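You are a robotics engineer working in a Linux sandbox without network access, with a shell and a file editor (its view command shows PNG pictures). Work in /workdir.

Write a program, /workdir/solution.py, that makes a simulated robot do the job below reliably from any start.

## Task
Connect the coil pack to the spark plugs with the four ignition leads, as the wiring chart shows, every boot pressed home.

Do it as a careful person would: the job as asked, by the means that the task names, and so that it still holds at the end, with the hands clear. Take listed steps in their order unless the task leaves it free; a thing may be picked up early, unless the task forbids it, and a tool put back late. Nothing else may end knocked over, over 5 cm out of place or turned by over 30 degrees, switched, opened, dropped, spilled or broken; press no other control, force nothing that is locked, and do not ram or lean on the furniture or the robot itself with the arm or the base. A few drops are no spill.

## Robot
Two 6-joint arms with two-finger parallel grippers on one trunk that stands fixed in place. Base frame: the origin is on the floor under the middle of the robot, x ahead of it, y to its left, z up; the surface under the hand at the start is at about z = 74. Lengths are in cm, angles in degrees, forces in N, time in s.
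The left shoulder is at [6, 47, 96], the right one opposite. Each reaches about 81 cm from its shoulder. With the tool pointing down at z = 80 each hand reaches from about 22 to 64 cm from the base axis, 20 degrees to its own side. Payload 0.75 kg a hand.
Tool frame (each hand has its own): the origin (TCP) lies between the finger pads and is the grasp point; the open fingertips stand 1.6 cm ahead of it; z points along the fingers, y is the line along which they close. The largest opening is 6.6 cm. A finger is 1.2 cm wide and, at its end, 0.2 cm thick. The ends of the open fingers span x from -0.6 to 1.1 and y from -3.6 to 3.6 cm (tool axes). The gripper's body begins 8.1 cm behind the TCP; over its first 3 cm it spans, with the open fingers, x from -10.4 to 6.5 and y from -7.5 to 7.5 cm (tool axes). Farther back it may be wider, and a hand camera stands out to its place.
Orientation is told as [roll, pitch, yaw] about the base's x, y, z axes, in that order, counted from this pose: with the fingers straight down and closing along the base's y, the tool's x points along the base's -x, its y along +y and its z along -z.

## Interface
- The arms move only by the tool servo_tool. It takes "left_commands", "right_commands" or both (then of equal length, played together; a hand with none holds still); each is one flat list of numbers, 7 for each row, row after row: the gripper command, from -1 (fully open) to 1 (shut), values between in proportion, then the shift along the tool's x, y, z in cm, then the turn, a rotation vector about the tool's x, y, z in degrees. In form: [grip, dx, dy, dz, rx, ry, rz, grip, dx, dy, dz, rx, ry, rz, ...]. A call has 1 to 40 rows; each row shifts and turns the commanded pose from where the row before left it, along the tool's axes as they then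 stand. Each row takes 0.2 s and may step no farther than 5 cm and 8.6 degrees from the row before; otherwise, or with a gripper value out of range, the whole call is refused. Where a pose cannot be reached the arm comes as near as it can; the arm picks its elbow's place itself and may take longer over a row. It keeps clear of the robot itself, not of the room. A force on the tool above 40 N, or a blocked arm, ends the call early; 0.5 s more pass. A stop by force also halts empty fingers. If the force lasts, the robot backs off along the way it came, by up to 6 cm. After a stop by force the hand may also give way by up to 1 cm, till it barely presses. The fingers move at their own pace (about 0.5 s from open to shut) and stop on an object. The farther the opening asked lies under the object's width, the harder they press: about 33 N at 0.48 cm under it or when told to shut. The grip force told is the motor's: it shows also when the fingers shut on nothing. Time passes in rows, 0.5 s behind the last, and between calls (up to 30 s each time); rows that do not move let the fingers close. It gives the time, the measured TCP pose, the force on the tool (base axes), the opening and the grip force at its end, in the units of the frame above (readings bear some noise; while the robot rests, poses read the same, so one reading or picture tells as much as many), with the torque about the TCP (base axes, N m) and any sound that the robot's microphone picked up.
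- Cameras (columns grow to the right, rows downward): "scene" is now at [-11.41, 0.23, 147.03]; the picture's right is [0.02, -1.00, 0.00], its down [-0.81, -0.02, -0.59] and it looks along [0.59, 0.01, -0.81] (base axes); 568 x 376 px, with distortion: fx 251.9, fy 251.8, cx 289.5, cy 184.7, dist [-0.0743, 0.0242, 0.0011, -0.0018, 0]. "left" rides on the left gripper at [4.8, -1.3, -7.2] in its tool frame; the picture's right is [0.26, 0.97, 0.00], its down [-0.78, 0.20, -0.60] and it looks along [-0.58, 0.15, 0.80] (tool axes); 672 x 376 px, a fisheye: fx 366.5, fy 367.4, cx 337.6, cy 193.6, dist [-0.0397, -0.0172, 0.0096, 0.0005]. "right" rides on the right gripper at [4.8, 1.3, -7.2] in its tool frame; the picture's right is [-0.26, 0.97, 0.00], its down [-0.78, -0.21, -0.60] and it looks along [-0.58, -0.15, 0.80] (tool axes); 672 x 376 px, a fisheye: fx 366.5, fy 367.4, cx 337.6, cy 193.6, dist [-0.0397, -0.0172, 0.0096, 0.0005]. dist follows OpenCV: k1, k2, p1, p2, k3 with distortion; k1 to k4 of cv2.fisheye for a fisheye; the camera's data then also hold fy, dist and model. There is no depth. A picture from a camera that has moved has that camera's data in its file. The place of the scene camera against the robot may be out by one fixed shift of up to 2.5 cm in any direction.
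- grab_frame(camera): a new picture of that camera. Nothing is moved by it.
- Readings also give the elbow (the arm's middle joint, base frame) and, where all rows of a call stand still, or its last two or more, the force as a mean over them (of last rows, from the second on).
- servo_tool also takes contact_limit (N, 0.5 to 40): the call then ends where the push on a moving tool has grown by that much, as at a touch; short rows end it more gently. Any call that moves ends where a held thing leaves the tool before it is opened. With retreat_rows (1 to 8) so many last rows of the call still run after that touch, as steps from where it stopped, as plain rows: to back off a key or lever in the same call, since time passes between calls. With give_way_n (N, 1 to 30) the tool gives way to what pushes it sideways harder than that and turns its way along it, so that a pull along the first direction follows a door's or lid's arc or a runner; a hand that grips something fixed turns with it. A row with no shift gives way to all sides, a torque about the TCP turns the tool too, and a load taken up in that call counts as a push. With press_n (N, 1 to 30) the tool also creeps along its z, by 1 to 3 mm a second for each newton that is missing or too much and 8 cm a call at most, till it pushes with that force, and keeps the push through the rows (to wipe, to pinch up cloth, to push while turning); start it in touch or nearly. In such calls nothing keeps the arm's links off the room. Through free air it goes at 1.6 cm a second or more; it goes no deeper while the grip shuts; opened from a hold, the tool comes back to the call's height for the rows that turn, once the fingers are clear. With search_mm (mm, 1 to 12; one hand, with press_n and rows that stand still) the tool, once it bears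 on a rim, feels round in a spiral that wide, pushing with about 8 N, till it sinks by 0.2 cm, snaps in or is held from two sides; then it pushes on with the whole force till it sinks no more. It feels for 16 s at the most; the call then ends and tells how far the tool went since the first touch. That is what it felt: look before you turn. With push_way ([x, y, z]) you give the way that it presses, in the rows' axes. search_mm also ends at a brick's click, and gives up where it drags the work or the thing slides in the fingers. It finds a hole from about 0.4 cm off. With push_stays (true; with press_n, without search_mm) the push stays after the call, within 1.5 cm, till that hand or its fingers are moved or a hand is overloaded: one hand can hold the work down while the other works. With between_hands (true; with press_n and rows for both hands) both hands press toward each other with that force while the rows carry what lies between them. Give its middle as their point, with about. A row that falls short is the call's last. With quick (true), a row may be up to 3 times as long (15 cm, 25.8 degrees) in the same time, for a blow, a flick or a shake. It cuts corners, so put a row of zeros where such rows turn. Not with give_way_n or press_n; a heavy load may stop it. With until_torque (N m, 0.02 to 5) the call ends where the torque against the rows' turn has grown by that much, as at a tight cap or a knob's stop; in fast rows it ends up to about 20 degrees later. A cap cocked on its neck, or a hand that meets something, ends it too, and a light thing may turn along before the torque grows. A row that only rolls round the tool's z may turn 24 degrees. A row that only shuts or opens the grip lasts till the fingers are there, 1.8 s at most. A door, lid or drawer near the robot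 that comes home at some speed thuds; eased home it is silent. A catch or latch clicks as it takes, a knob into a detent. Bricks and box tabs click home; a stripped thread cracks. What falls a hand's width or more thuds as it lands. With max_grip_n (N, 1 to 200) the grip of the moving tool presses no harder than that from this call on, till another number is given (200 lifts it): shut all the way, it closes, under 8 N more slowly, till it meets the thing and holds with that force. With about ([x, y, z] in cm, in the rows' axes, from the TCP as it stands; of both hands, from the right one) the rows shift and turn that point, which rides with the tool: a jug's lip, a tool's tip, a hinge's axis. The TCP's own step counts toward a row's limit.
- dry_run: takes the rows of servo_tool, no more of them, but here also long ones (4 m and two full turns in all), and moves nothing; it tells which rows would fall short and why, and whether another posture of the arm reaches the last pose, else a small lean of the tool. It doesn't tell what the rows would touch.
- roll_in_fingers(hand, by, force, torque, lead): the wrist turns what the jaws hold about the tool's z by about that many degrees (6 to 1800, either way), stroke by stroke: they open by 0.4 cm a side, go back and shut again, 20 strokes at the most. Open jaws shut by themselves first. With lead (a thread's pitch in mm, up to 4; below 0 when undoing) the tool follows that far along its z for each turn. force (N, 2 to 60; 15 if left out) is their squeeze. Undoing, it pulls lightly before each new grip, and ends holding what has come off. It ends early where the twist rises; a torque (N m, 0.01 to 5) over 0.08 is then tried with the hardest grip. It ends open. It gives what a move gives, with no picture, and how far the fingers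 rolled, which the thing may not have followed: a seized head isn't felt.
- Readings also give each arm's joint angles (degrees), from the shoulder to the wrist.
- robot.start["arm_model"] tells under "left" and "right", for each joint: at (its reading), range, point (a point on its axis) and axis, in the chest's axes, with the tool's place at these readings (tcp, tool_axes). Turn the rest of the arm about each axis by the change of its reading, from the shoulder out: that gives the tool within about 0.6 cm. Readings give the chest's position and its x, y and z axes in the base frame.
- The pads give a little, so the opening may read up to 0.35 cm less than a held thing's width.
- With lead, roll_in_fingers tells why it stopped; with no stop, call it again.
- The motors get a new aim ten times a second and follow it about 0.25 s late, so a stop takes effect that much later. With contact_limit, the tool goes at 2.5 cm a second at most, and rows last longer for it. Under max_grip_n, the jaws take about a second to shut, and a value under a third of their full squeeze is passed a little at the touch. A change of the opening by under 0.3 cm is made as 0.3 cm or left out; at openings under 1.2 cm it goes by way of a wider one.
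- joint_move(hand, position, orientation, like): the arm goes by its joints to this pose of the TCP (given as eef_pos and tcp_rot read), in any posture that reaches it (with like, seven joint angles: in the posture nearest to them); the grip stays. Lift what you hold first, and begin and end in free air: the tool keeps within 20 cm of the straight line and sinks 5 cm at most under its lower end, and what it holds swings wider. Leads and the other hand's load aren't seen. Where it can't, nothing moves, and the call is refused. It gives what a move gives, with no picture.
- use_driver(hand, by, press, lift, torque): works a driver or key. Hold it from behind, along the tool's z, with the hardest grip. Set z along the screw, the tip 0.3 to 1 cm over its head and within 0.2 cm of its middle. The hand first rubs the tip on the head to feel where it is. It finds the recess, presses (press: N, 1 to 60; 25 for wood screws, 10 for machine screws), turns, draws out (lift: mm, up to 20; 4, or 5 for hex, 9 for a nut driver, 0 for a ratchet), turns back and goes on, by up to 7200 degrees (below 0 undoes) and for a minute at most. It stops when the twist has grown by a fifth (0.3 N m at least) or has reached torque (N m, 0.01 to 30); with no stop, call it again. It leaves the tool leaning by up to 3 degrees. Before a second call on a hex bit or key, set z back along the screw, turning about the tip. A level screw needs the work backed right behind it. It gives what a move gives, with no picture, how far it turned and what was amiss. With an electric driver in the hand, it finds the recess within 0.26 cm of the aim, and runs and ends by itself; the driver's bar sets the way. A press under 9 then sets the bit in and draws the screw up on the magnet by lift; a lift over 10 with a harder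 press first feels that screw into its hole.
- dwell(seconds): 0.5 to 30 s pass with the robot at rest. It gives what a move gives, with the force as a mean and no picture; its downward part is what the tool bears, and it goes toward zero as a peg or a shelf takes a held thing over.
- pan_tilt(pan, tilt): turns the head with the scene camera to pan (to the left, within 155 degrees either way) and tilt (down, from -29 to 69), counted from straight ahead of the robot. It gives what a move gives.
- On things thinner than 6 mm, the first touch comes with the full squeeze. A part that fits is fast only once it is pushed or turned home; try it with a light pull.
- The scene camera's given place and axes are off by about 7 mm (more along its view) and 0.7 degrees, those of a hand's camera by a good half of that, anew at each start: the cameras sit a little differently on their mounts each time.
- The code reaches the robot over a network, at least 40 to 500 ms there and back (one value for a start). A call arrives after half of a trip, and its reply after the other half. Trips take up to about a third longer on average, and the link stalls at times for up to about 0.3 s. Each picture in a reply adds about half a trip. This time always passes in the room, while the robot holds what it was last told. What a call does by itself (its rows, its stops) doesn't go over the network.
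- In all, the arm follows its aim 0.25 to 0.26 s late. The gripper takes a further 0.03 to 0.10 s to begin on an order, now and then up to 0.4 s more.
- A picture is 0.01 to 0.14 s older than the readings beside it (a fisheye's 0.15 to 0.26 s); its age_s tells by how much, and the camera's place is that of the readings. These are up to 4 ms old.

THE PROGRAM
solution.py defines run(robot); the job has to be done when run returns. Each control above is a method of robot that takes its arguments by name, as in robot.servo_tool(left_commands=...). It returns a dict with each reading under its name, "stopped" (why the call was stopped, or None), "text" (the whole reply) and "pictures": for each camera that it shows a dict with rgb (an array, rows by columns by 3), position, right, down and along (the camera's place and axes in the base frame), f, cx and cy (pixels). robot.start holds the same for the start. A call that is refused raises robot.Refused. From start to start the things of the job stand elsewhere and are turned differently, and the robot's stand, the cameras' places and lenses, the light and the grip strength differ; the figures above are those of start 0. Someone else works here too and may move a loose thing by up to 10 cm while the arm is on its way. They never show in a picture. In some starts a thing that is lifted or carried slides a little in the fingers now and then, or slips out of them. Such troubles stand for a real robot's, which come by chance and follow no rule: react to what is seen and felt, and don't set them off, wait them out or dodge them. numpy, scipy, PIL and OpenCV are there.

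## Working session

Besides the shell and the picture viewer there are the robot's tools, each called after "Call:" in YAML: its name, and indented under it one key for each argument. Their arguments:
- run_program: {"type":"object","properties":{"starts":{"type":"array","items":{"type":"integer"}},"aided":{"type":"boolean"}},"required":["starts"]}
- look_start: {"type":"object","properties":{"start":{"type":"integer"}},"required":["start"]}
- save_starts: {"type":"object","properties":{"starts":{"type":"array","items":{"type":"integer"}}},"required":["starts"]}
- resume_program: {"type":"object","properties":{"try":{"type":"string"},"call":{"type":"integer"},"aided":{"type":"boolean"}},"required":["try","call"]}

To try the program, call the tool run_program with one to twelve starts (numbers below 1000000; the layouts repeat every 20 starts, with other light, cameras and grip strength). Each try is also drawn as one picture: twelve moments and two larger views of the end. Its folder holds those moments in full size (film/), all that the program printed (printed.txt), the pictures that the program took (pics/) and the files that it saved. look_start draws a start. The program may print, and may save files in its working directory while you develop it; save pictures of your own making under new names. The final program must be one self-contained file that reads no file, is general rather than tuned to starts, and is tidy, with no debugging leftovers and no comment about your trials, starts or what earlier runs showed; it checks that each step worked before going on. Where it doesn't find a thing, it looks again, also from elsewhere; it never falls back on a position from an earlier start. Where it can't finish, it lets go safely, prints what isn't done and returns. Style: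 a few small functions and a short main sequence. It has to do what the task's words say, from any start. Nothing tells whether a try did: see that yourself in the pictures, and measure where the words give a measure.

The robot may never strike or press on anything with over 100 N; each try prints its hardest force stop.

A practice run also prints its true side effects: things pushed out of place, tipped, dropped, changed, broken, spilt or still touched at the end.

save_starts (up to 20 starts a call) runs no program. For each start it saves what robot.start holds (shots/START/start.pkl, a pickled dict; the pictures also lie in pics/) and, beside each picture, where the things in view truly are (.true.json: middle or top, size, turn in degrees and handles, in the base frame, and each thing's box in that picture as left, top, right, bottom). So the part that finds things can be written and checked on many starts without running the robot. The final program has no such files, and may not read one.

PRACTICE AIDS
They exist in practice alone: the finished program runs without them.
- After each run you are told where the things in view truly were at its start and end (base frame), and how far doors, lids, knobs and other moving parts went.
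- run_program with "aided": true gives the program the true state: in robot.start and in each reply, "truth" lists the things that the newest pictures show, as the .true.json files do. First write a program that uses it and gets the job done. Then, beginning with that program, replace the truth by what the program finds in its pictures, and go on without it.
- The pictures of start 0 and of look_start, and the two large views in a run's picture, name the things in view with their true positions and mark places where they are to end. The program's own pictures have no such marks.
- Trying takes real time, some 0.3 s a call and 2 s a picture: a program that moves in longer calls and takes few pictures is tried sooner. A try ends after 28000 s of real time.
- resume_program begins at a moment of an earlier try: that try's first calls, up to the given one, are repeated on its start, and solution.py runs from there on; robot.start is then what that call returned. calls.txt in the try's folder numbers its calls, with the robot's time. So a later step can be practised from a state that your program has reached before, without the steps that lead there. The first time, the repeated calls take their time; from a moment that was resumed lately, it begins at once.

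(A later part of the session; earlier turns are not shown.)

```bash
cd /workdir && cat src/20_engine.py src/25_leads.py; diff old/src6/55_snag.py tmp/s051.py
```

```text
# ---------------------------------------------------------------- the engine and its landmarks
# Engine frame: on the table under the middle of the plug wells, x away from the coil pack, y along the row.

WELLS = {name: np.array([0.0, 7.0 * (1.5 - i), 7.5]) for i, name in enumerate("1234")}
TOWERS = {name: np.array([-12.5, 3.6 * (1.5 - i), 6.16]) for i, name in enumerate("ABCD")}
ENGINE_BOXES = np.array([[[-18, -17.5, -5], [9, 17.5, 0.5]], [[-6.2, -15, 0], [6.2, 15, 7.5]],
                         [[-15.6, -7.7, 0], [-10.2, 7.7, 3.95]]]
                        + [[p - [0.8, 0.8, 3], p + [0.8, 0.8, 0]] for p in TOWERS.values()])
STROKES = {
    "1": [[-46, 59, 8, 86, 5, -81], [-46, -82, 55, -82]],
    "2": [[-48, 54, -23, 83, 37, 76, 47, 27, -45, -61, -54, -82, 52, -83]],
    "3": [[-50, 61, 14, 89, 51, 40, -4, 0, 48, -23, 42, -74, -18, -85, -52, -56]],
    "4": [[33, -85, 29, 92, -66, -41, 61, -45]],
    "A": [[-49, -56, 0, 63, 50, -56], [-37, -21, 38, -20]],
    "B": [[26, 0, 42, 39, 19, 55, -43, 55, -43, -55, 32, -53, 51, -28, 28, 4, -46, 3]],
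    "C": [[47, 39, 12, 60, -34, 48, -50, 0, -32, -48, 17, -58, 49, -35]],
    "D": [[41, -34, 43, 32, 14, 54, -43, 55, -43, -55, 19, -52, 48, -18, 49, 17, 41, -34]],
}


def glyph(name, width):
    """A label as an image of 100 px a cm."""
    image = np.zeros((401, 401), np.uint8)
    lines = [np.reshape(s, (-1, 2)) * [1, -1] + 200 for s in STROKES[name]]
    return cv2.polylines(image, lines, False, 255, width).astype(np.float32)


def rings(*bands):
    """Concentric discs (radius, brightness), from the largest on, as an image of 100 px a cm."""
    image = np.zeros((401, 401), np.float32)
    for radius, value in bands:
        cv2.circle(image, (200, 200), round(radius * 100), value, -1)
    return image


@dataclass(eq=False)
class Mark:
    """A flat landmark in the engine frame."""
    name: str
    point: np.ndarray
    image: np.ndarray
    half: float
    up: tuple = (1.0, 0.0, 0.0)


MARKS = (
    [Mark("well " + n, p, rings((3, 53), (1.37, 127), (0.77, 29)), 1.6) for n, p in WELLS.items()]
    + [Mark("tower " + n, p, rings((3, 57), (0.51, 125), (0.37, 29)), 0.62) for n, p in TOWERS.items()]
    + [Mark("digit " + n, p + [-3, 0, 0], glyph(n, 36), 1.35) for n, p in WELLS.items()]
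    + [Mark("letter " + n, p + [-1.9, 0, -2.21], glyph(n, 25), 0.88) for n, p in TOWERS.items()]
    + [Mark("port " + n, p + [-6, 0, -5.48], rings((3, 75), (1.18, 21)), 1.3, (0, 0, 1)) for n, p in WELLS.items()]
)


def mark_scores(view, E, mark, reach):
    """Where the mark should show, and how well it fits at each shift of up to reach pixels from there."""
    right, up, point = E[:3, :3] @ [0, -1, 0], E[:3, :3] @ mark.up, apply(E, mark.point)
    normal, distance = np.cross(right, up), norm(view.eye - point)
    middle = view.pixels(point)
    corners = view.pixels(point + mark.half * grid((-1, 1), (-1, 1)) @ [right, up])
    low, high = np.floor(corners.min(0)).astype(int), np.ceil(corners.max(0)).astype(int) + 1
    if (view.eye - point) @ normal < 0.25 * distance or (low < -reach).any() or (high > view.size + reach).any():
        return None
    px = np.stack(np.meshgrid(*map(np.arange, low, high)), -1)
    uv = (view.on_plane(px, point, normal) - point) @ np.column_stack([right, -up])
    mask = (np.abs(uv).max(-1) < mark.half) & (norm(uv, axis=-1) < 1.15 * mark.half)
    smooth = cv2.GaussianBlur(mark.image, (0, 0), 50 * distance / view.focal[0])
    template = cv2.GaussianBlur(sample(smooth, uv * 100 + 200), (0, 0), 0.7)
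    green = cv2.copyMakeBorder(view.rgb[..., 1], *[2 * reach] * 4, cv2.BORDER_CONSTANT, value=40)
    window = green[low[1] + reach:high[1] + 3 * reach, low[0] + reach:high[0] + 3 * reach]
    scores = cv2.matchTemplate(window, template, cv2.TM_CCOEFF_NORMED, mask=mask.astype(np.float32))
    return middle, np.where(np.abs(scores) < 1.001, scores, 0)


def match_near(view, E, reach):
    """The marks that show within reach cm of their expected places."""
    found = {}
    for mark in MARKS:
        _, scale, seen = view.sight(apply(E, mark.point + [-0.2, 0, 0.2]))
        result = seen and mark_scores(view, E, mark, int(np.clip(reach / scale, 3, 25)))
        if result:
            offset, score = peak(result[1])
            if score > 0.83:
                found[mark] = result[0] + offset
    return found


def match_wide(view, E, reach=90):
    """The labels and wells, found by the turn and shift of the picture that most of them agree on."""
    hits = []
    for mark in MARKS:
        result = mark.name.startswith(("well", "digit", "letter")) and mark_scores(view, E, mark, reach)
        if result:
            middle, scores = result
            for y, x in np.argwhere((scores == cv2.dilate(scores, np.ones((15, 15)))) & (scores > 0.7)):
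                hits.append((mark, complex(*middle), complex(*(middle + [x - reach, y - reach])), scores[y, x]))
    hits = sorted(hits, key=lambda h: -h[3])[:60]
    best = {}
    for a, b in itertools.combinations(hits, 2):
        scale = (a[2] - b[2]) / (a[1] - b[1]) if abs(a[1] - b[1]) > 40 else 0
        if abs(scale - 1) < 0.25:
            agreed = {h[0]: h for h in hits[::-1] if abs(a[2] + scale * (h[1] - a[1]) - h[2]) < 9}
            best = max(best, agreed, key=lambda d: sum(h[3] ** 2 for h in d.values()))
    return {mark: np.array([h[2].real, h[2].imag]) for mark, h in best.items()}


def fit_camera(view, E, found, guess, doubt):
    """Moves the view's camera to fit the marks, within the doubt (degrees, cm) of the guess. Returns the Jacobian."""
    points, seen = apply(E, [m.point for m in found]), np.array(list(found.values()))
    fit = least_squares(lambda d: np.r_[(view.pixels(points, guess @ nudge(d)) - seen).ravel() / 0.25,
                                        d / np.repeat(doubt, 3)], np.zeros(6), loss="soft_l1")
    view.T = guess @ nudge(fit.x)
    return fit.jac


def register(view, E, rough):
    """Sets the view's camera by the engine's marks. Returns the pose's covariance, or None with too few marks."""
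    guess, doubt, least = (view.T, (4, 2), 6) if rough else (view.T, (0.3, 0.12), 1)
    found = match_wide(view, E) if rough else {}
    if len(found) >= 4:
        fit_camera(view, E, found, guess, doubt)
    for reach in (0.7 if rough else 0.45, 0.2):
        found = match_near(view, E, reach)
        if len(found) < least:
            view.T = guess
            return None
        J = fit_camera(view, E, found, guess, doubt)
    return inv(J.T @ J)


def spot_engine(view):
    """The rough pose of the engine, from its red cover in a scene picture."""
    r, g, b = view.rgb.transpose(2, 0, 1)
    count, labels = cv2.connectedComponents(((r > 1.8 * g) & (r > 1.8 * b) & (r > 45)).astype(np.uint8))
    covers = []
    for i in range(1, count):
        points = view.on_plane(np.argwhere(labels == i)[:, ::-1], UP * (TABLE + 7.5))
        low, high = np.percentile(points, [2, 98], axis=0)
        middle = (low + high) / 2
        if 25 < middle[0] < 70 and abs(middle[1]) < 30 and 20 < high[1] - low[1] < 36 and 6 < high[0] - low[0] < 20:
            covers.append((len(points), middle[0] + 3.5, middle[1]))
    return pose(np.eye(3), [*max(covers)[1:], TABLE]) if covers else None


# ---------------------------------------------------------------- the wiring chart
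# Chart frame: at the middle of the board's lower edge, x into the board, y to the left, z up along it.

CHART_HALF, CHART_LEAN = 21, 28
CHART_BOX = np.array([[[0, -CHART_HALF, 0], [8, CHART_HALF, 30]]])
CHART_DOTS = np.array([[0, 9.25 - 8.3 * i, 20.0] for i in range(4)] + [[0, 5.3 - 5.85 * i, 6.3] for i in range(4)])


def chart_pose(place):
    x, y, yaw = np.moveaxis(place, -1, 0)
    return pose(spin(2, yaw) @ spin(1, CHART_LEAN), np.stack([x, y, TABLE + 0 * x], -1))


def white_dots(view, C):
    """The rays (eye, direction) to the white discs that carry the labels of a chart near the pose C."""
    pale = cv2.GaussianBlur(view.rgb.min(-1), (0, 0), 0.8)
    contours, _ = cv2.findContours((pale > 0.68 * np.percentile(pale, 95)).astype(np.uint8), cv2.RETR_LIST,
                                   cv2.CHAIN_APPROX_NONE)
    rays = []
    for contour in (c for c in contours if len(c) > 40):
        rim = view.on_plane(contour[:, 0], C[:3, 3], C[:3, 0])
        radii = norm(rim - rim.mean(0), axis=-1)
        if 1.7 < radii.mean() < 3.1 and radii.std() < 0.08 * radii.mean():
            rays.append([view.eye, view.rays(cv2.fitEllipse(contour)[0])])
    return np.reshape(rays, (-1, 2, 3))


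def locate_chart(views, place):
    """The chart's place (x, y, yaw) that best explains the discs in the views, and how many of the eight show."""
    rays = np.vstack([white_dots(view, chart_pose(place)) for view in views])
    if len(rays) < 4:
        return place, 0

    def misses(x):
        dots = apply(chart_pose(x), CHART_DOTS)[..., None, :, :]
        return norm(np.cross(dots - rays[:, :1], rays[:, 1:]), axis=-1)

    tries = np.r_[place[:2], 0] + grid(np.arange(-5, 9), np.arange(-20, 21), np.arange(-16, 17, 4))
    best = tries[np.minimum(misses(tries).min(-1), 1.5).sum(-1).argmin()]
    place = least_squares(lambda x: misses(x).min(-1), best, loss="cauchy", f_scale=0.3).x
    return place, (misses(place).min(0) < 0.6).sum()


def read_chart(views, C):
    """The tower for each well, by the blue lines between the discs; None if unclear."""
    stub, inked = [0, 0, 3.8], np.zeros((4, 4))
    for i, j in itertools.product(range(4), repeat=2):
        line = np.linspace(CHART_DOTS[i] - stub, CHART_DOTS[4 + j] + stub, 40)
        band = apply(C, line[:, None] + grid([0], *[(-0.25, 0, 0.25)] * 2))
        r, _, b = np.moveaxis([sample(view.rgb, view.pixels(band)) for view in views], -1, 0)
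        inked[i, j] = ((b - r) / (b + r + 20) > 0.12).any((0, 2)).mean()
    wells, towers = linear_sum_assignment(-inked)
    return {"1234"[i]: "ABCD"[j] for i, j in zip(wells, towers)} if inked[wells, towers].min() > 0.85 else None


# ---------------------------------------------------------------- finding the leads

CABLE_RADIUS = 0.35
CABLE_LENGTH = 36


@dataclass(eq=False)
class Kind:
    """The shape of a boot. Places along it count from its tip."""
    name: str
    sections: tuple  # from, to, radius: the part that goes in, the part to hold, the neck
    colours: tuple  # place, radius, colour
    tilts: tuple  # how far the fingers may lean toward its tip, the best first
    cost: float  # what speaks against taking a lead by it

    def __post_init__(self):
        (_, self.depth, thin), (_, _, self.radius), (_, self.length, neck) = self.sections
        self.grip = self.sections[1][1] - 0.65
        sides = [(t, r, a, 0) for t0, t1, r in self.sections for t in np.linspace(t0 + 0.1, t1 - 0.1, 6) for a in (-90, 90)]
        rims = [(0.05, 0.72 * thin, a, 1) for a in (-45, -25, -8, 8, 25, 45)]
        rims += [(self.depth, self.radius, a, 1) for a in (-65, -52, -40, 40, 52, 65)]
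        self.outline = np.array(sides + rims + [(self.length, neck, a, 2) for a in (-40, -15, 15, 40)]).T


BLACK = Kind("long black boot", ((0.2, 4.75, 0.71), (4.75, 6.8, 1.29), (7.25, 8.2, 0.46)),
             ((0.7, 0.7, "dark"), (2.2, 0.7, "dark"), (3.7, 0.7, "dark"), (5.4, 0.95, "dark"), (6.2, 0.95, "dark"),
              (8.6, 0.35, "blue"), (9.4, 0.35, "blue")), (35, 39, 28, 22), 0)
GREY = Kind("short grey boot", ((0.15, 1.35, 0.31), (1.35, 3.7, 0.85), (4.1, 5.2, 0.5)),
            ((0.4, 0.25, "brass"), (0.8, 0.25, "brass"), (2.2, 0.7, "plain"), (3.2, 0.7, "plain"), (4.5, 0.45, "plain"),
             (5.6, 0.35, "blue"), (6.4, 0.35, "blue")), (37, 43, 50, 30, 22), 3)
PIECE = Kind("piece of cable", ((0, 0.5, CABLE_RADIUS), (0.5, 1.85, CABLE_RADIUS), (1.85, 2.4, CABLE_RADIUS)),
             ((0.3, 0.35, "blue"), (1.2, 0.35, "blue"), (2.1, 0.35, "blue")), (15,), 8)


@dataclass(eq=False)
class Boot:
    kind: Kind
    tip: np.ndarray
    way: np.ndarray  # from the cable toward the tip
    score: float = 0.0
    squash: np.ndarray = field(default_factory=lambda: np.eye(3))  # how a grip flattens it

    def at(self, place):
        return self.tip - np.multiply.outer(place, self.way)

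    @property
    def middle(self):
        return self.at(self.kind.grip)

    @property
    def across(self):
        return np.linalg.svd(self.way[None])[2][1:]

    def moved(self, T):
        return Boot(self.kind, apply(T, self.tip), T[:3, :3] @ self.way, self.score)

    def points(self):
        """Points a cable's radius under the surface."""
        ring = spin(2, np.arange(0, 360, 60))[:, 0, :2] @ self.across
        return np.vstack([self.at(t) + ring * (r - CABLE_RADIUS)
                          for t0, t1, r in self.kind.sections for t in np.linspace(t0 + 0.3, t1 - 0.3, int(t1 - t0) + 1)])


@dataclass(eq=False)
class Lead:
    black: Boot
    cable: np.ndarray  # from the black boot on
    grey: Boot = None

    @cached_property
    def pieces(self):
        """Places to pinch the cable, toward the black boot and toward the grey one."""
        def near(cable):
            ways = unit(cable[:-2] - cable[2:])
            return [Boot(PIECE, cable[i + 1] + PIECE.grip * ways[i], ways[i]) for i in (1, 4, 7)]
        return near(self.cable), near(self.cable[::-1])

    def moved(self, T):
        return Lead(self.black.moved(T), apply(T, self.cable), self.grey and self.grey.moved(T))

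    def points(self, aimed_at=None, carried=None):
        """Points all over the lead, without what the hand is after and without what a carried part drags along."""
        boots, cable = [boot for boot in (self.black, self.grey) if boot], self.cable
        near_black, near_grey = self.pieces
        if carried in [self.black, *near_black]:
            return np.zeros((0, 3))
        if carried in boots + near_grey:
            boots, cable = boots[:1], cable[:6]
        if aimed_at in boots + near_black + near_grey:
            boots = [boot for boot in boots if boot is not aimed_at]
            cable = cable[norm(cable - aimed_at.at(aimed_at.kind.length), axis=-1) > (3.5 if aimed_at.kind is PIECE else 2.5)]
        return np.vstack([cable] + [boot.points() for boot in boots])

    def course(self):
        """The middle line from tip to tip, five points a cm."""
        line = np.vstack([self.black.at(np.arange(8.0)), self.cable] + ([self.grey.at(np.arange(4.0, -1, -1))] if self.grey else []))
        return np.linspace(line[:-1], line[1:], 5, endpoint=False, axis=1).reshape(-1, 3)


@lru_cache(maxsize=40)
def colour_map(view, colour):
    """How many pixels deep each pixel lies in a patch of the colour; negative outside."""
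    r, g, b = cv2.GaussianBlur(view.rgb, (0, 0), 0.7).transpose(2, 0, 1)
    warmth = (r - b) / (r + b + 20)
    mask = {"blue": warmth < -0.2, "brass": warmth > 0.33, "plain": (np.abs(warmth + 0.04) < 0.12) & (g > 55),
            "dark": (np.abs(warmth) < 0.2) & (g < 95)}[colour]
    inside, outside = (cv2.distanceTransform(m.astype(np.uint8), cv2.DIST_L2, 5) for m in (mask, ~mask))
    return cv2.GaussianBlur(np.minimum(inside, 99) - np.minimum(outside, 99), (0, 0), 0.7)


@lru_cache(maxsize=20)
def edge_map(view, blur):
    """Thin edges, smeared by blur pixels, as vectors at twice the angle of their normals."""
    image = cv2.GaussianBlur(16 * np.sqrt(view.rgb), (0, 0), 1.0)
    gradient = cv2.Sobel(image, -1, 1, 0) + 1j * cv2.Sobel(image, -1, 0, 1)
    doubled = (gradient ** 2).mean(-1)
    slope = np.sqrt(doubled) * 16
    thin = cv2.Canny(slope.real.astype(np.int16), slope.imag.astype(np.int16), 80, 120, L2gradient=True) > 0
    edges = thin * doubled / (np.abs(doubled) + 20 ** 2)
    return cv2.GaussianBlur(np.dstack([edges.real, edges.imag]).astype(np.float32), (0, 0), blur) * 2.5 * blur


def evidence(views, points, radius, colour):
    """How well the views agree that a rod of this colour runs through the points: from -2 to 1."""
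    total = 0
    for view in views:
        pixels, scale, seen = view.sight(points)
        value = np.clip(sample(colour_map(view, colour), pixels) * scale / radius, -2, 1)
        if colour == "blue":
            value = np.maximum(value, np.where(sample(colour_map(view, "dark"), pixels) > 0, -0.7, -2))
        total = total + np.stack([value * seen, seen])
    return total[0] / np.maximum(total[1] + 0.5, 2.5)


def colour_score(views, kind, tips, ways):
    return np.mean([evidence(views, tips - t * ways, r, colour) for t, r, colour in kind.colours], 0)


def edge_score(view, kind, tips, ways, blur, squash=np.eye(3)):
    """The share of the boot's outline that lies on edges of the picture, smeared by blur cm."""
    t, r, angle, role = kind.outline[..., None]
    tips, ways = tips[:, None], ways[:, None]
    axis = tips - t * ways
    to_eye = view.eye - axis
    near = (to_eye - ways * dot(to_eye, ways)) @ inv(squash)
    angle = np.where(role == 0, np.sign(angle) * np.arccos(r / np.maximum(norm(near, axis=-1, keepdims=True), 2)),
                     np.radians(angle))
    near = unit(near) * np.where((role == 1) & (dot(to_eye, ways) > 0), -1, 1)
    side = np.cross(ways, near)
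    points = axis + r * (near * np.cos(angle) + side * np.sin(angle)) @ squash
    along = np.where(role == 0, ways, (side * np.cos(angle) - near * np.sin(angle)) @ squash)
    pixels, scale, seen = view.sight(points)
    u, v = np.moveaxis(unit(view.pixels(points + 0.05 * along) - pixels), -1, 0)
    edges = sample(edge_map(view, max(1, round(blur / np.median(scale)))), pixels)
    return (np.minimum(edges[..., 0] * (v * v - u * u) - edges[..., 1] * 2 * u * v, 1) * seen).mean(-1)


def fit_boot(views, boot, cm=0.3, degrees=8, prior=None):
    """The pose near the given one that best fits the pictures, found by narrowing random search."""
    kind, random = boot.kind, np.random.default_rng(0)
    mean, spread = np.zeros(5), np.diag([cm] * 3 + [np.radians(degrees)] * 2) ** 2
    for blur in np.repeat([0.25, 0.12, 0.06], 5):
        x = random.multivariate_normal(mean, spread, 200)
        ways = unit(boot.way + x[:, 3:] @ boot.across)
        tips = boot.middle + x[:, :3] + kind.grip * ways
        scores = 0.4 * colour_score(views, kind, tips, ways) + (prior(tips, ways) if prior else 0)
        scores += np.sort([edge_score(view, kind, tips, ways, blur, boot.squash) for view in views], 0)[-4:].mean(0)
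        elite = x[np.argsort(scores)[-30:]]
        mean, spread = elite.mean(0), 0.3 * spread + 0.7 * (elite - mean).T @ (elite - mean) / 30
    return Boot(kind, tips[scores.argmax()], ways[scores.argmax()], scores.max())


def spot_cables(view):
    """Points on the table where a scene picture shows long thin blue things."""
    r, _, b = view.rgb.transpose(2, 0, 1)
    cold = (b - r) / (b + r + 20)
    thin = cv2.morphologyEx(cold, cv2.MORPH_TOPHAT, np.ones((7, 7)))
    points = view.on_plane(np.argwhere((cold > 0.03) & (thin > 0.17))[:, ::-1], UP * (TABLE + 0.5))
    points = points[(np.abs(points - [44, 0, TABLE]) < [26, 64, 1]).all(-1)]
    points = points[best_apart(points, points[:, 0], 2, 200)]
    return points[(norm(points[:, None] - points, axis=-1) < 9).sum(-1) > 5]


def blue_cloud(views, low, high):
    """Points on cables within a box."""
    points = grid(*map(np.arange, low, high, [0.75] * 3))
    points = points[evidence(views, points, CABLE_RADIUS, "blue") > -0.3]
    points = (points[:, None] + grid(*[(-0.25, 0, 0.25)] * 3)).reshape(-1, 3)
    scores = evidence(views, points, CABLE_RADIUS, "blue")
    return points[scores > 0.25][best_apart(points[scores > 0.25], scores[scores > 0.25], 0.55, 600)]


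def directions(count):
    """Unit vectors spread evenly over the sphere."""
    z, angle = np.linspace(-1, 1, count), np.arange(count) * np.pi * (3 - 5 ** 0.5)
    return np.column_stack([np.sqrt(1 - z * z) * np.cos(angle), np.sqrt(1 - z * z) * np.sin(angle), z])


def find_boots(views, kind, cloud, least=0.45):
    """The boots of this kind in which cables of the cloud end."""
    ways = np.tile(directions(400), (len(cloud), 1))
    tips = np.repeat(cloud, 400, 0) + (kind.length + 0.4) * ways
    scores = np.zeros(len(tips))
    for t, r, colour in kind.colours[::-1]:
        scores += evidence(views, tips - t * ways, r, colour)
        keep = np.argsort(scores)[-max(len(scores) // 2, 500):]
        tips, ways, scores = tips[keep], ways[keep], scores[keep]
    scores = scores / len(kind.colours) + np.mean([edge_score(view, kind, tips, ways, 0.25) for view in views], 0)
    seeds = [i for i in best_apart(tips - kind.grip * ways, scores, 1.5, 6) if scores[i] > 0.2]
    boots = [fit_boot(views, Boot(kind, tips[i], ways[i])) for i in seeds]
    order = best_apart(np.array([b.middle for b in boots]), [b.score for b in boots], 1.6 * kind.radius, 6)
    return [boots[i] for i in order if boots[i].score > least]


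def trace(views, black, greys, others=()):
    """The lead that begins in a black boot and is none of the others: its cable, a point a cm, and its grey boot."""
    taken = cKDTree(np.vstack([np.zeros(3)] + [other.course() for other in others]))
    bends = np.vstack([[0, 0, 0], 0.15 * directions(14), 0.33 * directions(30), 0.55 * directions(40)])
    paths, ways, scores = black.at(black.kind.length)[None, None], -black.way[None], np.zeros(1)
    endings = []
    for length in range(1, CABLE_LENGTH + 3):
        onward = unit(ways[:, None] + bends)
        points = paths[:, -1:] + onward
        gain = evidence(views, points, CABLE_RADIUS, "blue") - 3 * (1 - dot(onward, ways[:, None])[..., 0])
        gain -= 3 * short(points[..., 2], TABLE) + 2 * (taken.query(points, distance_upper_bound=1)[0] < 0.55)
        if length > 5:
            gain -= (norm(points[:, :, None] - paths[:, None, :-4], axis=-1) < 0.6).any(-1)
        scores = (scores[:, None] + gain).ravel()
        points, onward = points.reshape(-1, 3), onward.reshape(-1, 3)
        keep = np.argsort(scores)[-2500:]
        keep = keep[best_apart(np.c_[points, onward][keep], scores[keep], 0.35, 80)]
        paths = np.concatenate([paths[keep // len(bends)], points[keep, None]], 1)
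        ways, scores = onward[keep], scores[keep]
        for grey in greys if length >= CABLE_LENGTH - 2 else ():
            miss = norm(paths[:, -1] - grey.at(grey.kind.length), axis=-1) + norm(ways - grey.way, axis=-1)
            endings += [(scores[i] - 3 * miss[i], paths[i], grey) for i in np.flatnonzero(miss < 1.5)]
        if length == CABLE_LENGTH:
            endings.append((scores[0] - 12, paths[0], None))
    return Lead(black, *max(endings, key=lambda e: e[0])[1:])
1,4d0
< 
< 
< # ---------------------------------------------------------------- a cable that is caught in the chart
< 
22,23c18,19
<     R = spin(2, -arm.sign * yaw) @ spin(1, -31) @ TOOL_DOWN
<     inner = np.array([0.5 + back + 0.53 * up, arm.sign * (CHART_HALF + out - opening * R[1, 1]), 0.85 + up])
---
>     R = spin(2, -arm.sign * yaw) @ spin(1, -21) @ TOOL_DOWN
>     inner = np.array([0.5 + back + 0.53 * up, arm.sign * (CHART_HALF + out - opening * R[1, 1]), 0.5 + up])
77a74,76
> 
> 
> # ---------------------------------------------------------------- the job
```

```bash
cd /workdir && diff -r old/src7 src | grep -v '^Only' | head -150; echo ------; diff -r old/src6 old/src7 | head -120; awk 'length>120{print FILENAME": "FNR": "length}' src/*.py
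```

```text
diff -r old/src7/40_room.py src/40_room.py
125c125,126
<         arm.send([arm.aim])
---
>         with suppress(Trouble):
>             arm.send([arm.aim])
262,267c263,266
<             if len(views) > 1 and count >= (6 if cell.wiring else 7):
<                 cell.wiring = cell.wiring or read_chart(views, chart_pose(place))
<                 if cell.wiring:
<                     cell.chart = chart_pose(place)
<                     cell.chart_home = cell.chart if cell.chart_home is None else cell.chart_home
<                     return
---
>             cell.wiring = len(views) > 1 and count >= 7 and read_chart(views, chart_pose(place))
>             if cell.wiring:
>                 cell.chart = cell.chart_home = chart_pose(place)
>                 return
diff -r old/src7/55_snag.py src/55_snag.py
20,24c20,24
<     """The tool pose with one fingertip on the seam and the other against the board's side, shifted as told."""
<     yaw = np.degrees(np.arcsin(1.7 / max(opening, 3.6))) + swing
<     R = spin(2, -arm.sign * yaw) @ spin(1, -21) @ TOOL_DOWN
<     inner = np.array([0.5 + back + 0.53 * up, arm.sign * (CHART_HALF + out - opening * R[1, 1]), 0.5 + up])
<     return F @ pose(R, inner + R @ [0.5, arm.sign * opening / 2, -1.6])
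---
>     """The tool pose with one fingertip in the seam and the other higher up against the board's side, shifted as told."""
>     yaw, roll = np.degrees(np.arcsin([1.8 / max(opening, 3.6), 1.0 / max(opening, 4.2)]))
>     R = spin(2, -arm.sign * (yaw + swing)) @ spin(1, -20) @ spin(0, arm.sign * roll) @ TOOL_DOWN
>     inner = np.array([back + 0.53 * up, arm.sign * (CHART_HALF + out - opening * R[1, 1]), 0.45 + up])
>     return F @ pose(R, inner + R @ [0.15, arm.sign * opening / 2, -1.55])
34,35c34,47
< def straddle(cell, arm, height):
<     """Sets the open fingers across the chart's corner, that high over the table."""
---
> def track_chart(cell, arm):
>     """The chart's upright pose, as this hand sees it now, from where it is or else from a better place."""
>     views, place = [cell.look(arm)], np.r_[cell.chart[:2, 3], turn_of(upright(cell.chart)[:3, :3])[2]]
>     for _ in range(4):
>         found, count = locate_chart(views, place)
>         if count >= 6:
>             cell.chart = chart_pose(found)
>             return upright(cell.chart)
>         views = cell.watch([arm], apply(cell.chart, CHART_DOTS), 1, 36, 20, views)
>     raise Trouble("the chart is lost from sight")
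> 
> 
> def straddle(cell, arm):
>     """Sets the open fingers across the chart's corner, a little above the seam, and nudges it inward."""
38,39c50,51
<     for out, up in ((1.2, 3), (-0.3, 3), (-0.3, height)):
<         bear(arm, astride(arm, F, WIDEST, out=out, up=up))
---
>     for out in (1.2, -2):
>         bear(arm, astride(arm, F, WIDEST, out=out, up=2))
45c57,58
<     find_chart(cell)
---
>     track_chart(cell, cell.other(arm))
>     cell.rest(cell.other(arm))
53,54c66,67
< def squeeze(arm, place, back):
<     """Shuts the fingers further and lets them work for a while. Place gives the tool's pose for an opening."""
---
> def squeeze(arm, F, back=0.0):
>     """Shuts the fingers further and lets them work for a while. Returns how wide they stay."""
56c69
<     bear(arm, place(width, back))
---
>     bear(arm, astride(arm, F, width, back))
59c72
<     arm.reading = arm.robot.dwell(seconds=4)
---
>     arm.reading = arm.robot.dwell(seconds=6)
66,74c79,87
<     out = max(8 - outward(cell, arm), 0)
<     place, widths = partial(astride, arm, upright(cell.chart), out=out, swing=0.5 * out), []
<     straddle(cell, arm, 0)
<     bear(arm, place(WIDEST))
<     while len(widths) < 6 or widths[-1] < widths[-6] - 0.1:
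<         widths.append(squeeze(arm, place, 0.9))
<     for back in (0.4, 0.9) * 4:
<         if squeeze(arm, place, back) < widths[-1] - 0.3:
<             break
---
>     F, out, widths = upright(cell.chart), max(8 - outward(cell, arm), -2), []
>     straddle(cell, arm)
>     bear(arm, astride(arm, F, WIDEST, out=-2.3))
>     bear(arm, astride(arm, F, WIDEST, out=out, swing=0.7 * (out + 2)))
>     F = track_chart(cell, cell.other(arm))
>     while len(widths) < 7 or widths[-1] < widths[-7] - 0.1:
>         widths.append(squeeze(arm, F))
>     for back in (-0.5, 0) * 3 if widths[-1] < 1.5 else ():
>         squeeze(arm, F, back)
80,81c93,94
<     straddle(cell, arm, 1.5)
<     bear(arm, astride(arm, upright(cell.chart_home), WIDEST, up=1.5))
---
>     straddle(cell, arm)
>     bear(arm, astride(arm, upright(cell.chart_home), WIDEST, up=2))
------
diff -r old/src6/25_leads.py old/src7/25_leads.py
217,218c217,219
< def trace(views, black, greys):
<     """The lead that begins in a black boot: its cable, a point a cm, and which of the grey boots it ends in."""
---
> def trace(views, black, greys, others=()):
>     """The lead that begins in a black boot and is none of the others: its cable, a point a cm, and its grey boot."""
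>     taken = cKDTree(np.vstack([np.zeros(3)] + [other.course() for other in others]))
226c227
<         gain -= 3 * np.maximum(TABLE - points[..., 2], 0)
---
>         gain -= 3 * short(points[..., 2], TABLE) + 2 * (taken.query(points, distance_upper_bound=1)[0] < 0.55)
diff -r old/src6/40_room.py old/src7/40_room.py
28a29,33
>     def plugged(self, boot):
>         """Whether this is one of the boots that have been plugged in."""
>         seats = [self.hole(name) + (boot.kind.grip - boot.kind.depth) * UP for name in self.home | set(self.fitted)]
>         return any(norm(boot.middle - seat) < 1.6 * boot.kind.radius for seat in seats)
> 
diff -r old/src6/50_hand.py old/src7/50_hand.py
38a39
>     faults += 0.5 * short(150, np.abs(postures[0][able, 3] + postures[0][able, 5]))  # unwinding would wrap the cable
125c126
<     """The boot as the hand finds it from close by, or None if it is not where it was."""
---
>     """How far the boot is from where it was thought to be, as the hand finds it from close by."""
133c134,139
<     return found if found.score > 0.4 and norm(found.middle - boot.middle) < 1.2 else None
---
>     shift = found.middle - boot.middle
>     if boot.kind is PIECE:
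>         shift -= found.way * dot(shift, found.way)
>     if found.score < 0.4 or norm(shift) > 1.2:
>         raise Trouble(f"the {boot.kind.name} is not seen where it was")
>     return shift
145,148c151
<     found = look_again(cell, arm, boot)
<     if found is None:
<         raise Trouble(f"the {kind.name} is no longer where it was")
<     shift = found.middle - boot.middle
---
>     shift = look_again(cell, arm, boot)
diff -r old/src6/55_snag.py old/src7/55_snag.py
19c19
< def astride(arm, F, opening, back=0.0, out=0.0, up=0.0):
---
> def astride(arm, F, opening, back=0.0, out=0.0, up=0.0, swing=0.0):
21,23c21,23
<     yaw = np.degrees(np.arcsin(1.7 / max(opening, 3.6)))
<     R = spin(2, -arm.sign * yaw) @ spin(1, -31) @ TOOL_DOWN
<     inner = np.array([0.5 + back + 0.53 * up, arm.sign * (CHART_HALF + out - opening * R[1, 1]), 0.85 + up])
---
>     yaw = np.degrees(np.arcsin(1.7 / max(opening, 3.6))) + swing
>     R = spin(2, -arm.sign * yaw) @ spin(1, -21) @ TOOL_DOWN
>     inner = np.array([0.5 + back + 0.53 * up, arm.sign * (CHART_HALF + out - opening * R[1, 1]), 0.5 + up])
27,28c27,28
< def bear(arm, T, seconds=0):
<     """Moves to a pose in touch with something that gives, and stays there."""
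---
> def bear(arm, T):
>     """Moves to a pose in touch with something that gives."""
32,33d31
<     if seconds:
<         arm.reading = arm.robot.dwell(seconds=seconds)
36,37c34,35
< def straddle(cell, arm):
<     """Sets the open fingers across the chart's corner, a little above the seam."""
---
> def straddle(cell, arm, height):
>     """Sets the open fingers across the chart's corner, that high over the table."""
39,41c37,45
<     cell.travel(arm, arm.solve(astride(arm, F, WIDEST, back=-4, out=1.5, up=4)))
<     for out in (1.2, -0.2):
<         bear(arm, astride(arm, F, WIDEST, out=out, up=1.5))
---
>     cell.travel(arm, arm.solve(astride(arm, F, WIDEST, back=-4, out=1.5, up=5)))
>     for out, up in ((1.2, 3), (-0.3, 3), (-0.3, height)):
>         bear(arm, astride(arm, F, WIDEST, out=out, up=up))
> 
> 
> def leave_chart(cell, arm):
>     let_go(cell, arm, arm.read("width") + 1.5)
>     cell.rest(arm)
>     find_chart(cell)
48a53,62
> def squeeze(arm, place, back):
>     """Shuts the fingers further and lets them work for a while. Place gives the tool's pose for an opening."""
>     width = arm.read("width")
>     bear(arm, place(width, back))
>     with suppress(Trouble):
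>         arm.fingers(width - 1.2 if width > 2.4 else 0)
>     arm.reading = arm.robot.dwell(seconds=4)
>     return arm.read("width")
> 
> 
50,61c64,73
<     """Pinches across the chart's corner, which works the cable along the seam and out of it.
<     The chart springs inward as the cable comes out, so it is first drawn outward."""
<     F, out = upright(cell.chart), max(8 - outward(cell, arm), 0)
<     straddle(cell, arm)
<     for shift in np.linspace(-0.2, out, 4):
<         bear(arm, astride(arm, F, WIDEST, out=shift))
<     for _ in range(25):
<         before = arm.read("width")
<         with suppress(Trouble):
<             arm.fingers(before - 1.2 if before > 2.4 else 0)
<         bear(arm, astride(arm, F, arm.read("width"), out=out), 3)
<         if arm.read("width") > before - 0.03:
---
>     """Pinches across the chart's corner, which makes the cable creep along the seam, and rocks it out at the end.
>     The chart springs inward as the cable comes out, so it is first drawn outward by the cable."""
>     out = max(8 - outward(cell, arm), 0)
>     place, widths = partial(astride, arm, upright(cell.chart), out=out, swing=0.5 * out), []
>     straddle(cell, arm, 0)
>     bear(arm, place(WIDEST))
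>     while len(widths) < 6 or widths[-1] < widths[-6] - 0.1:
>         widths.append(squeeze(arm, place, 0.9))
>     for back in (0.4, 0.9) * 4:
>         if squeeze(arm, place, back) < widths[-1] - 0.3:
63,67c75
src/10_geometry.py: 171: 121
src/25_leads.py: 21: 124
src/25_leads.py: 63: 122
src/25_leads.py: 93: 126
src/25_leads.py: 98: 133
src/30_arm.py: 13: 122
src/40_room.py: 95: 123
src/40_room.py: 245: 121
src/50_hand.py: 48: 121
src/55_snag.py: 20: 121
src/60_job.py: 223: 127
```

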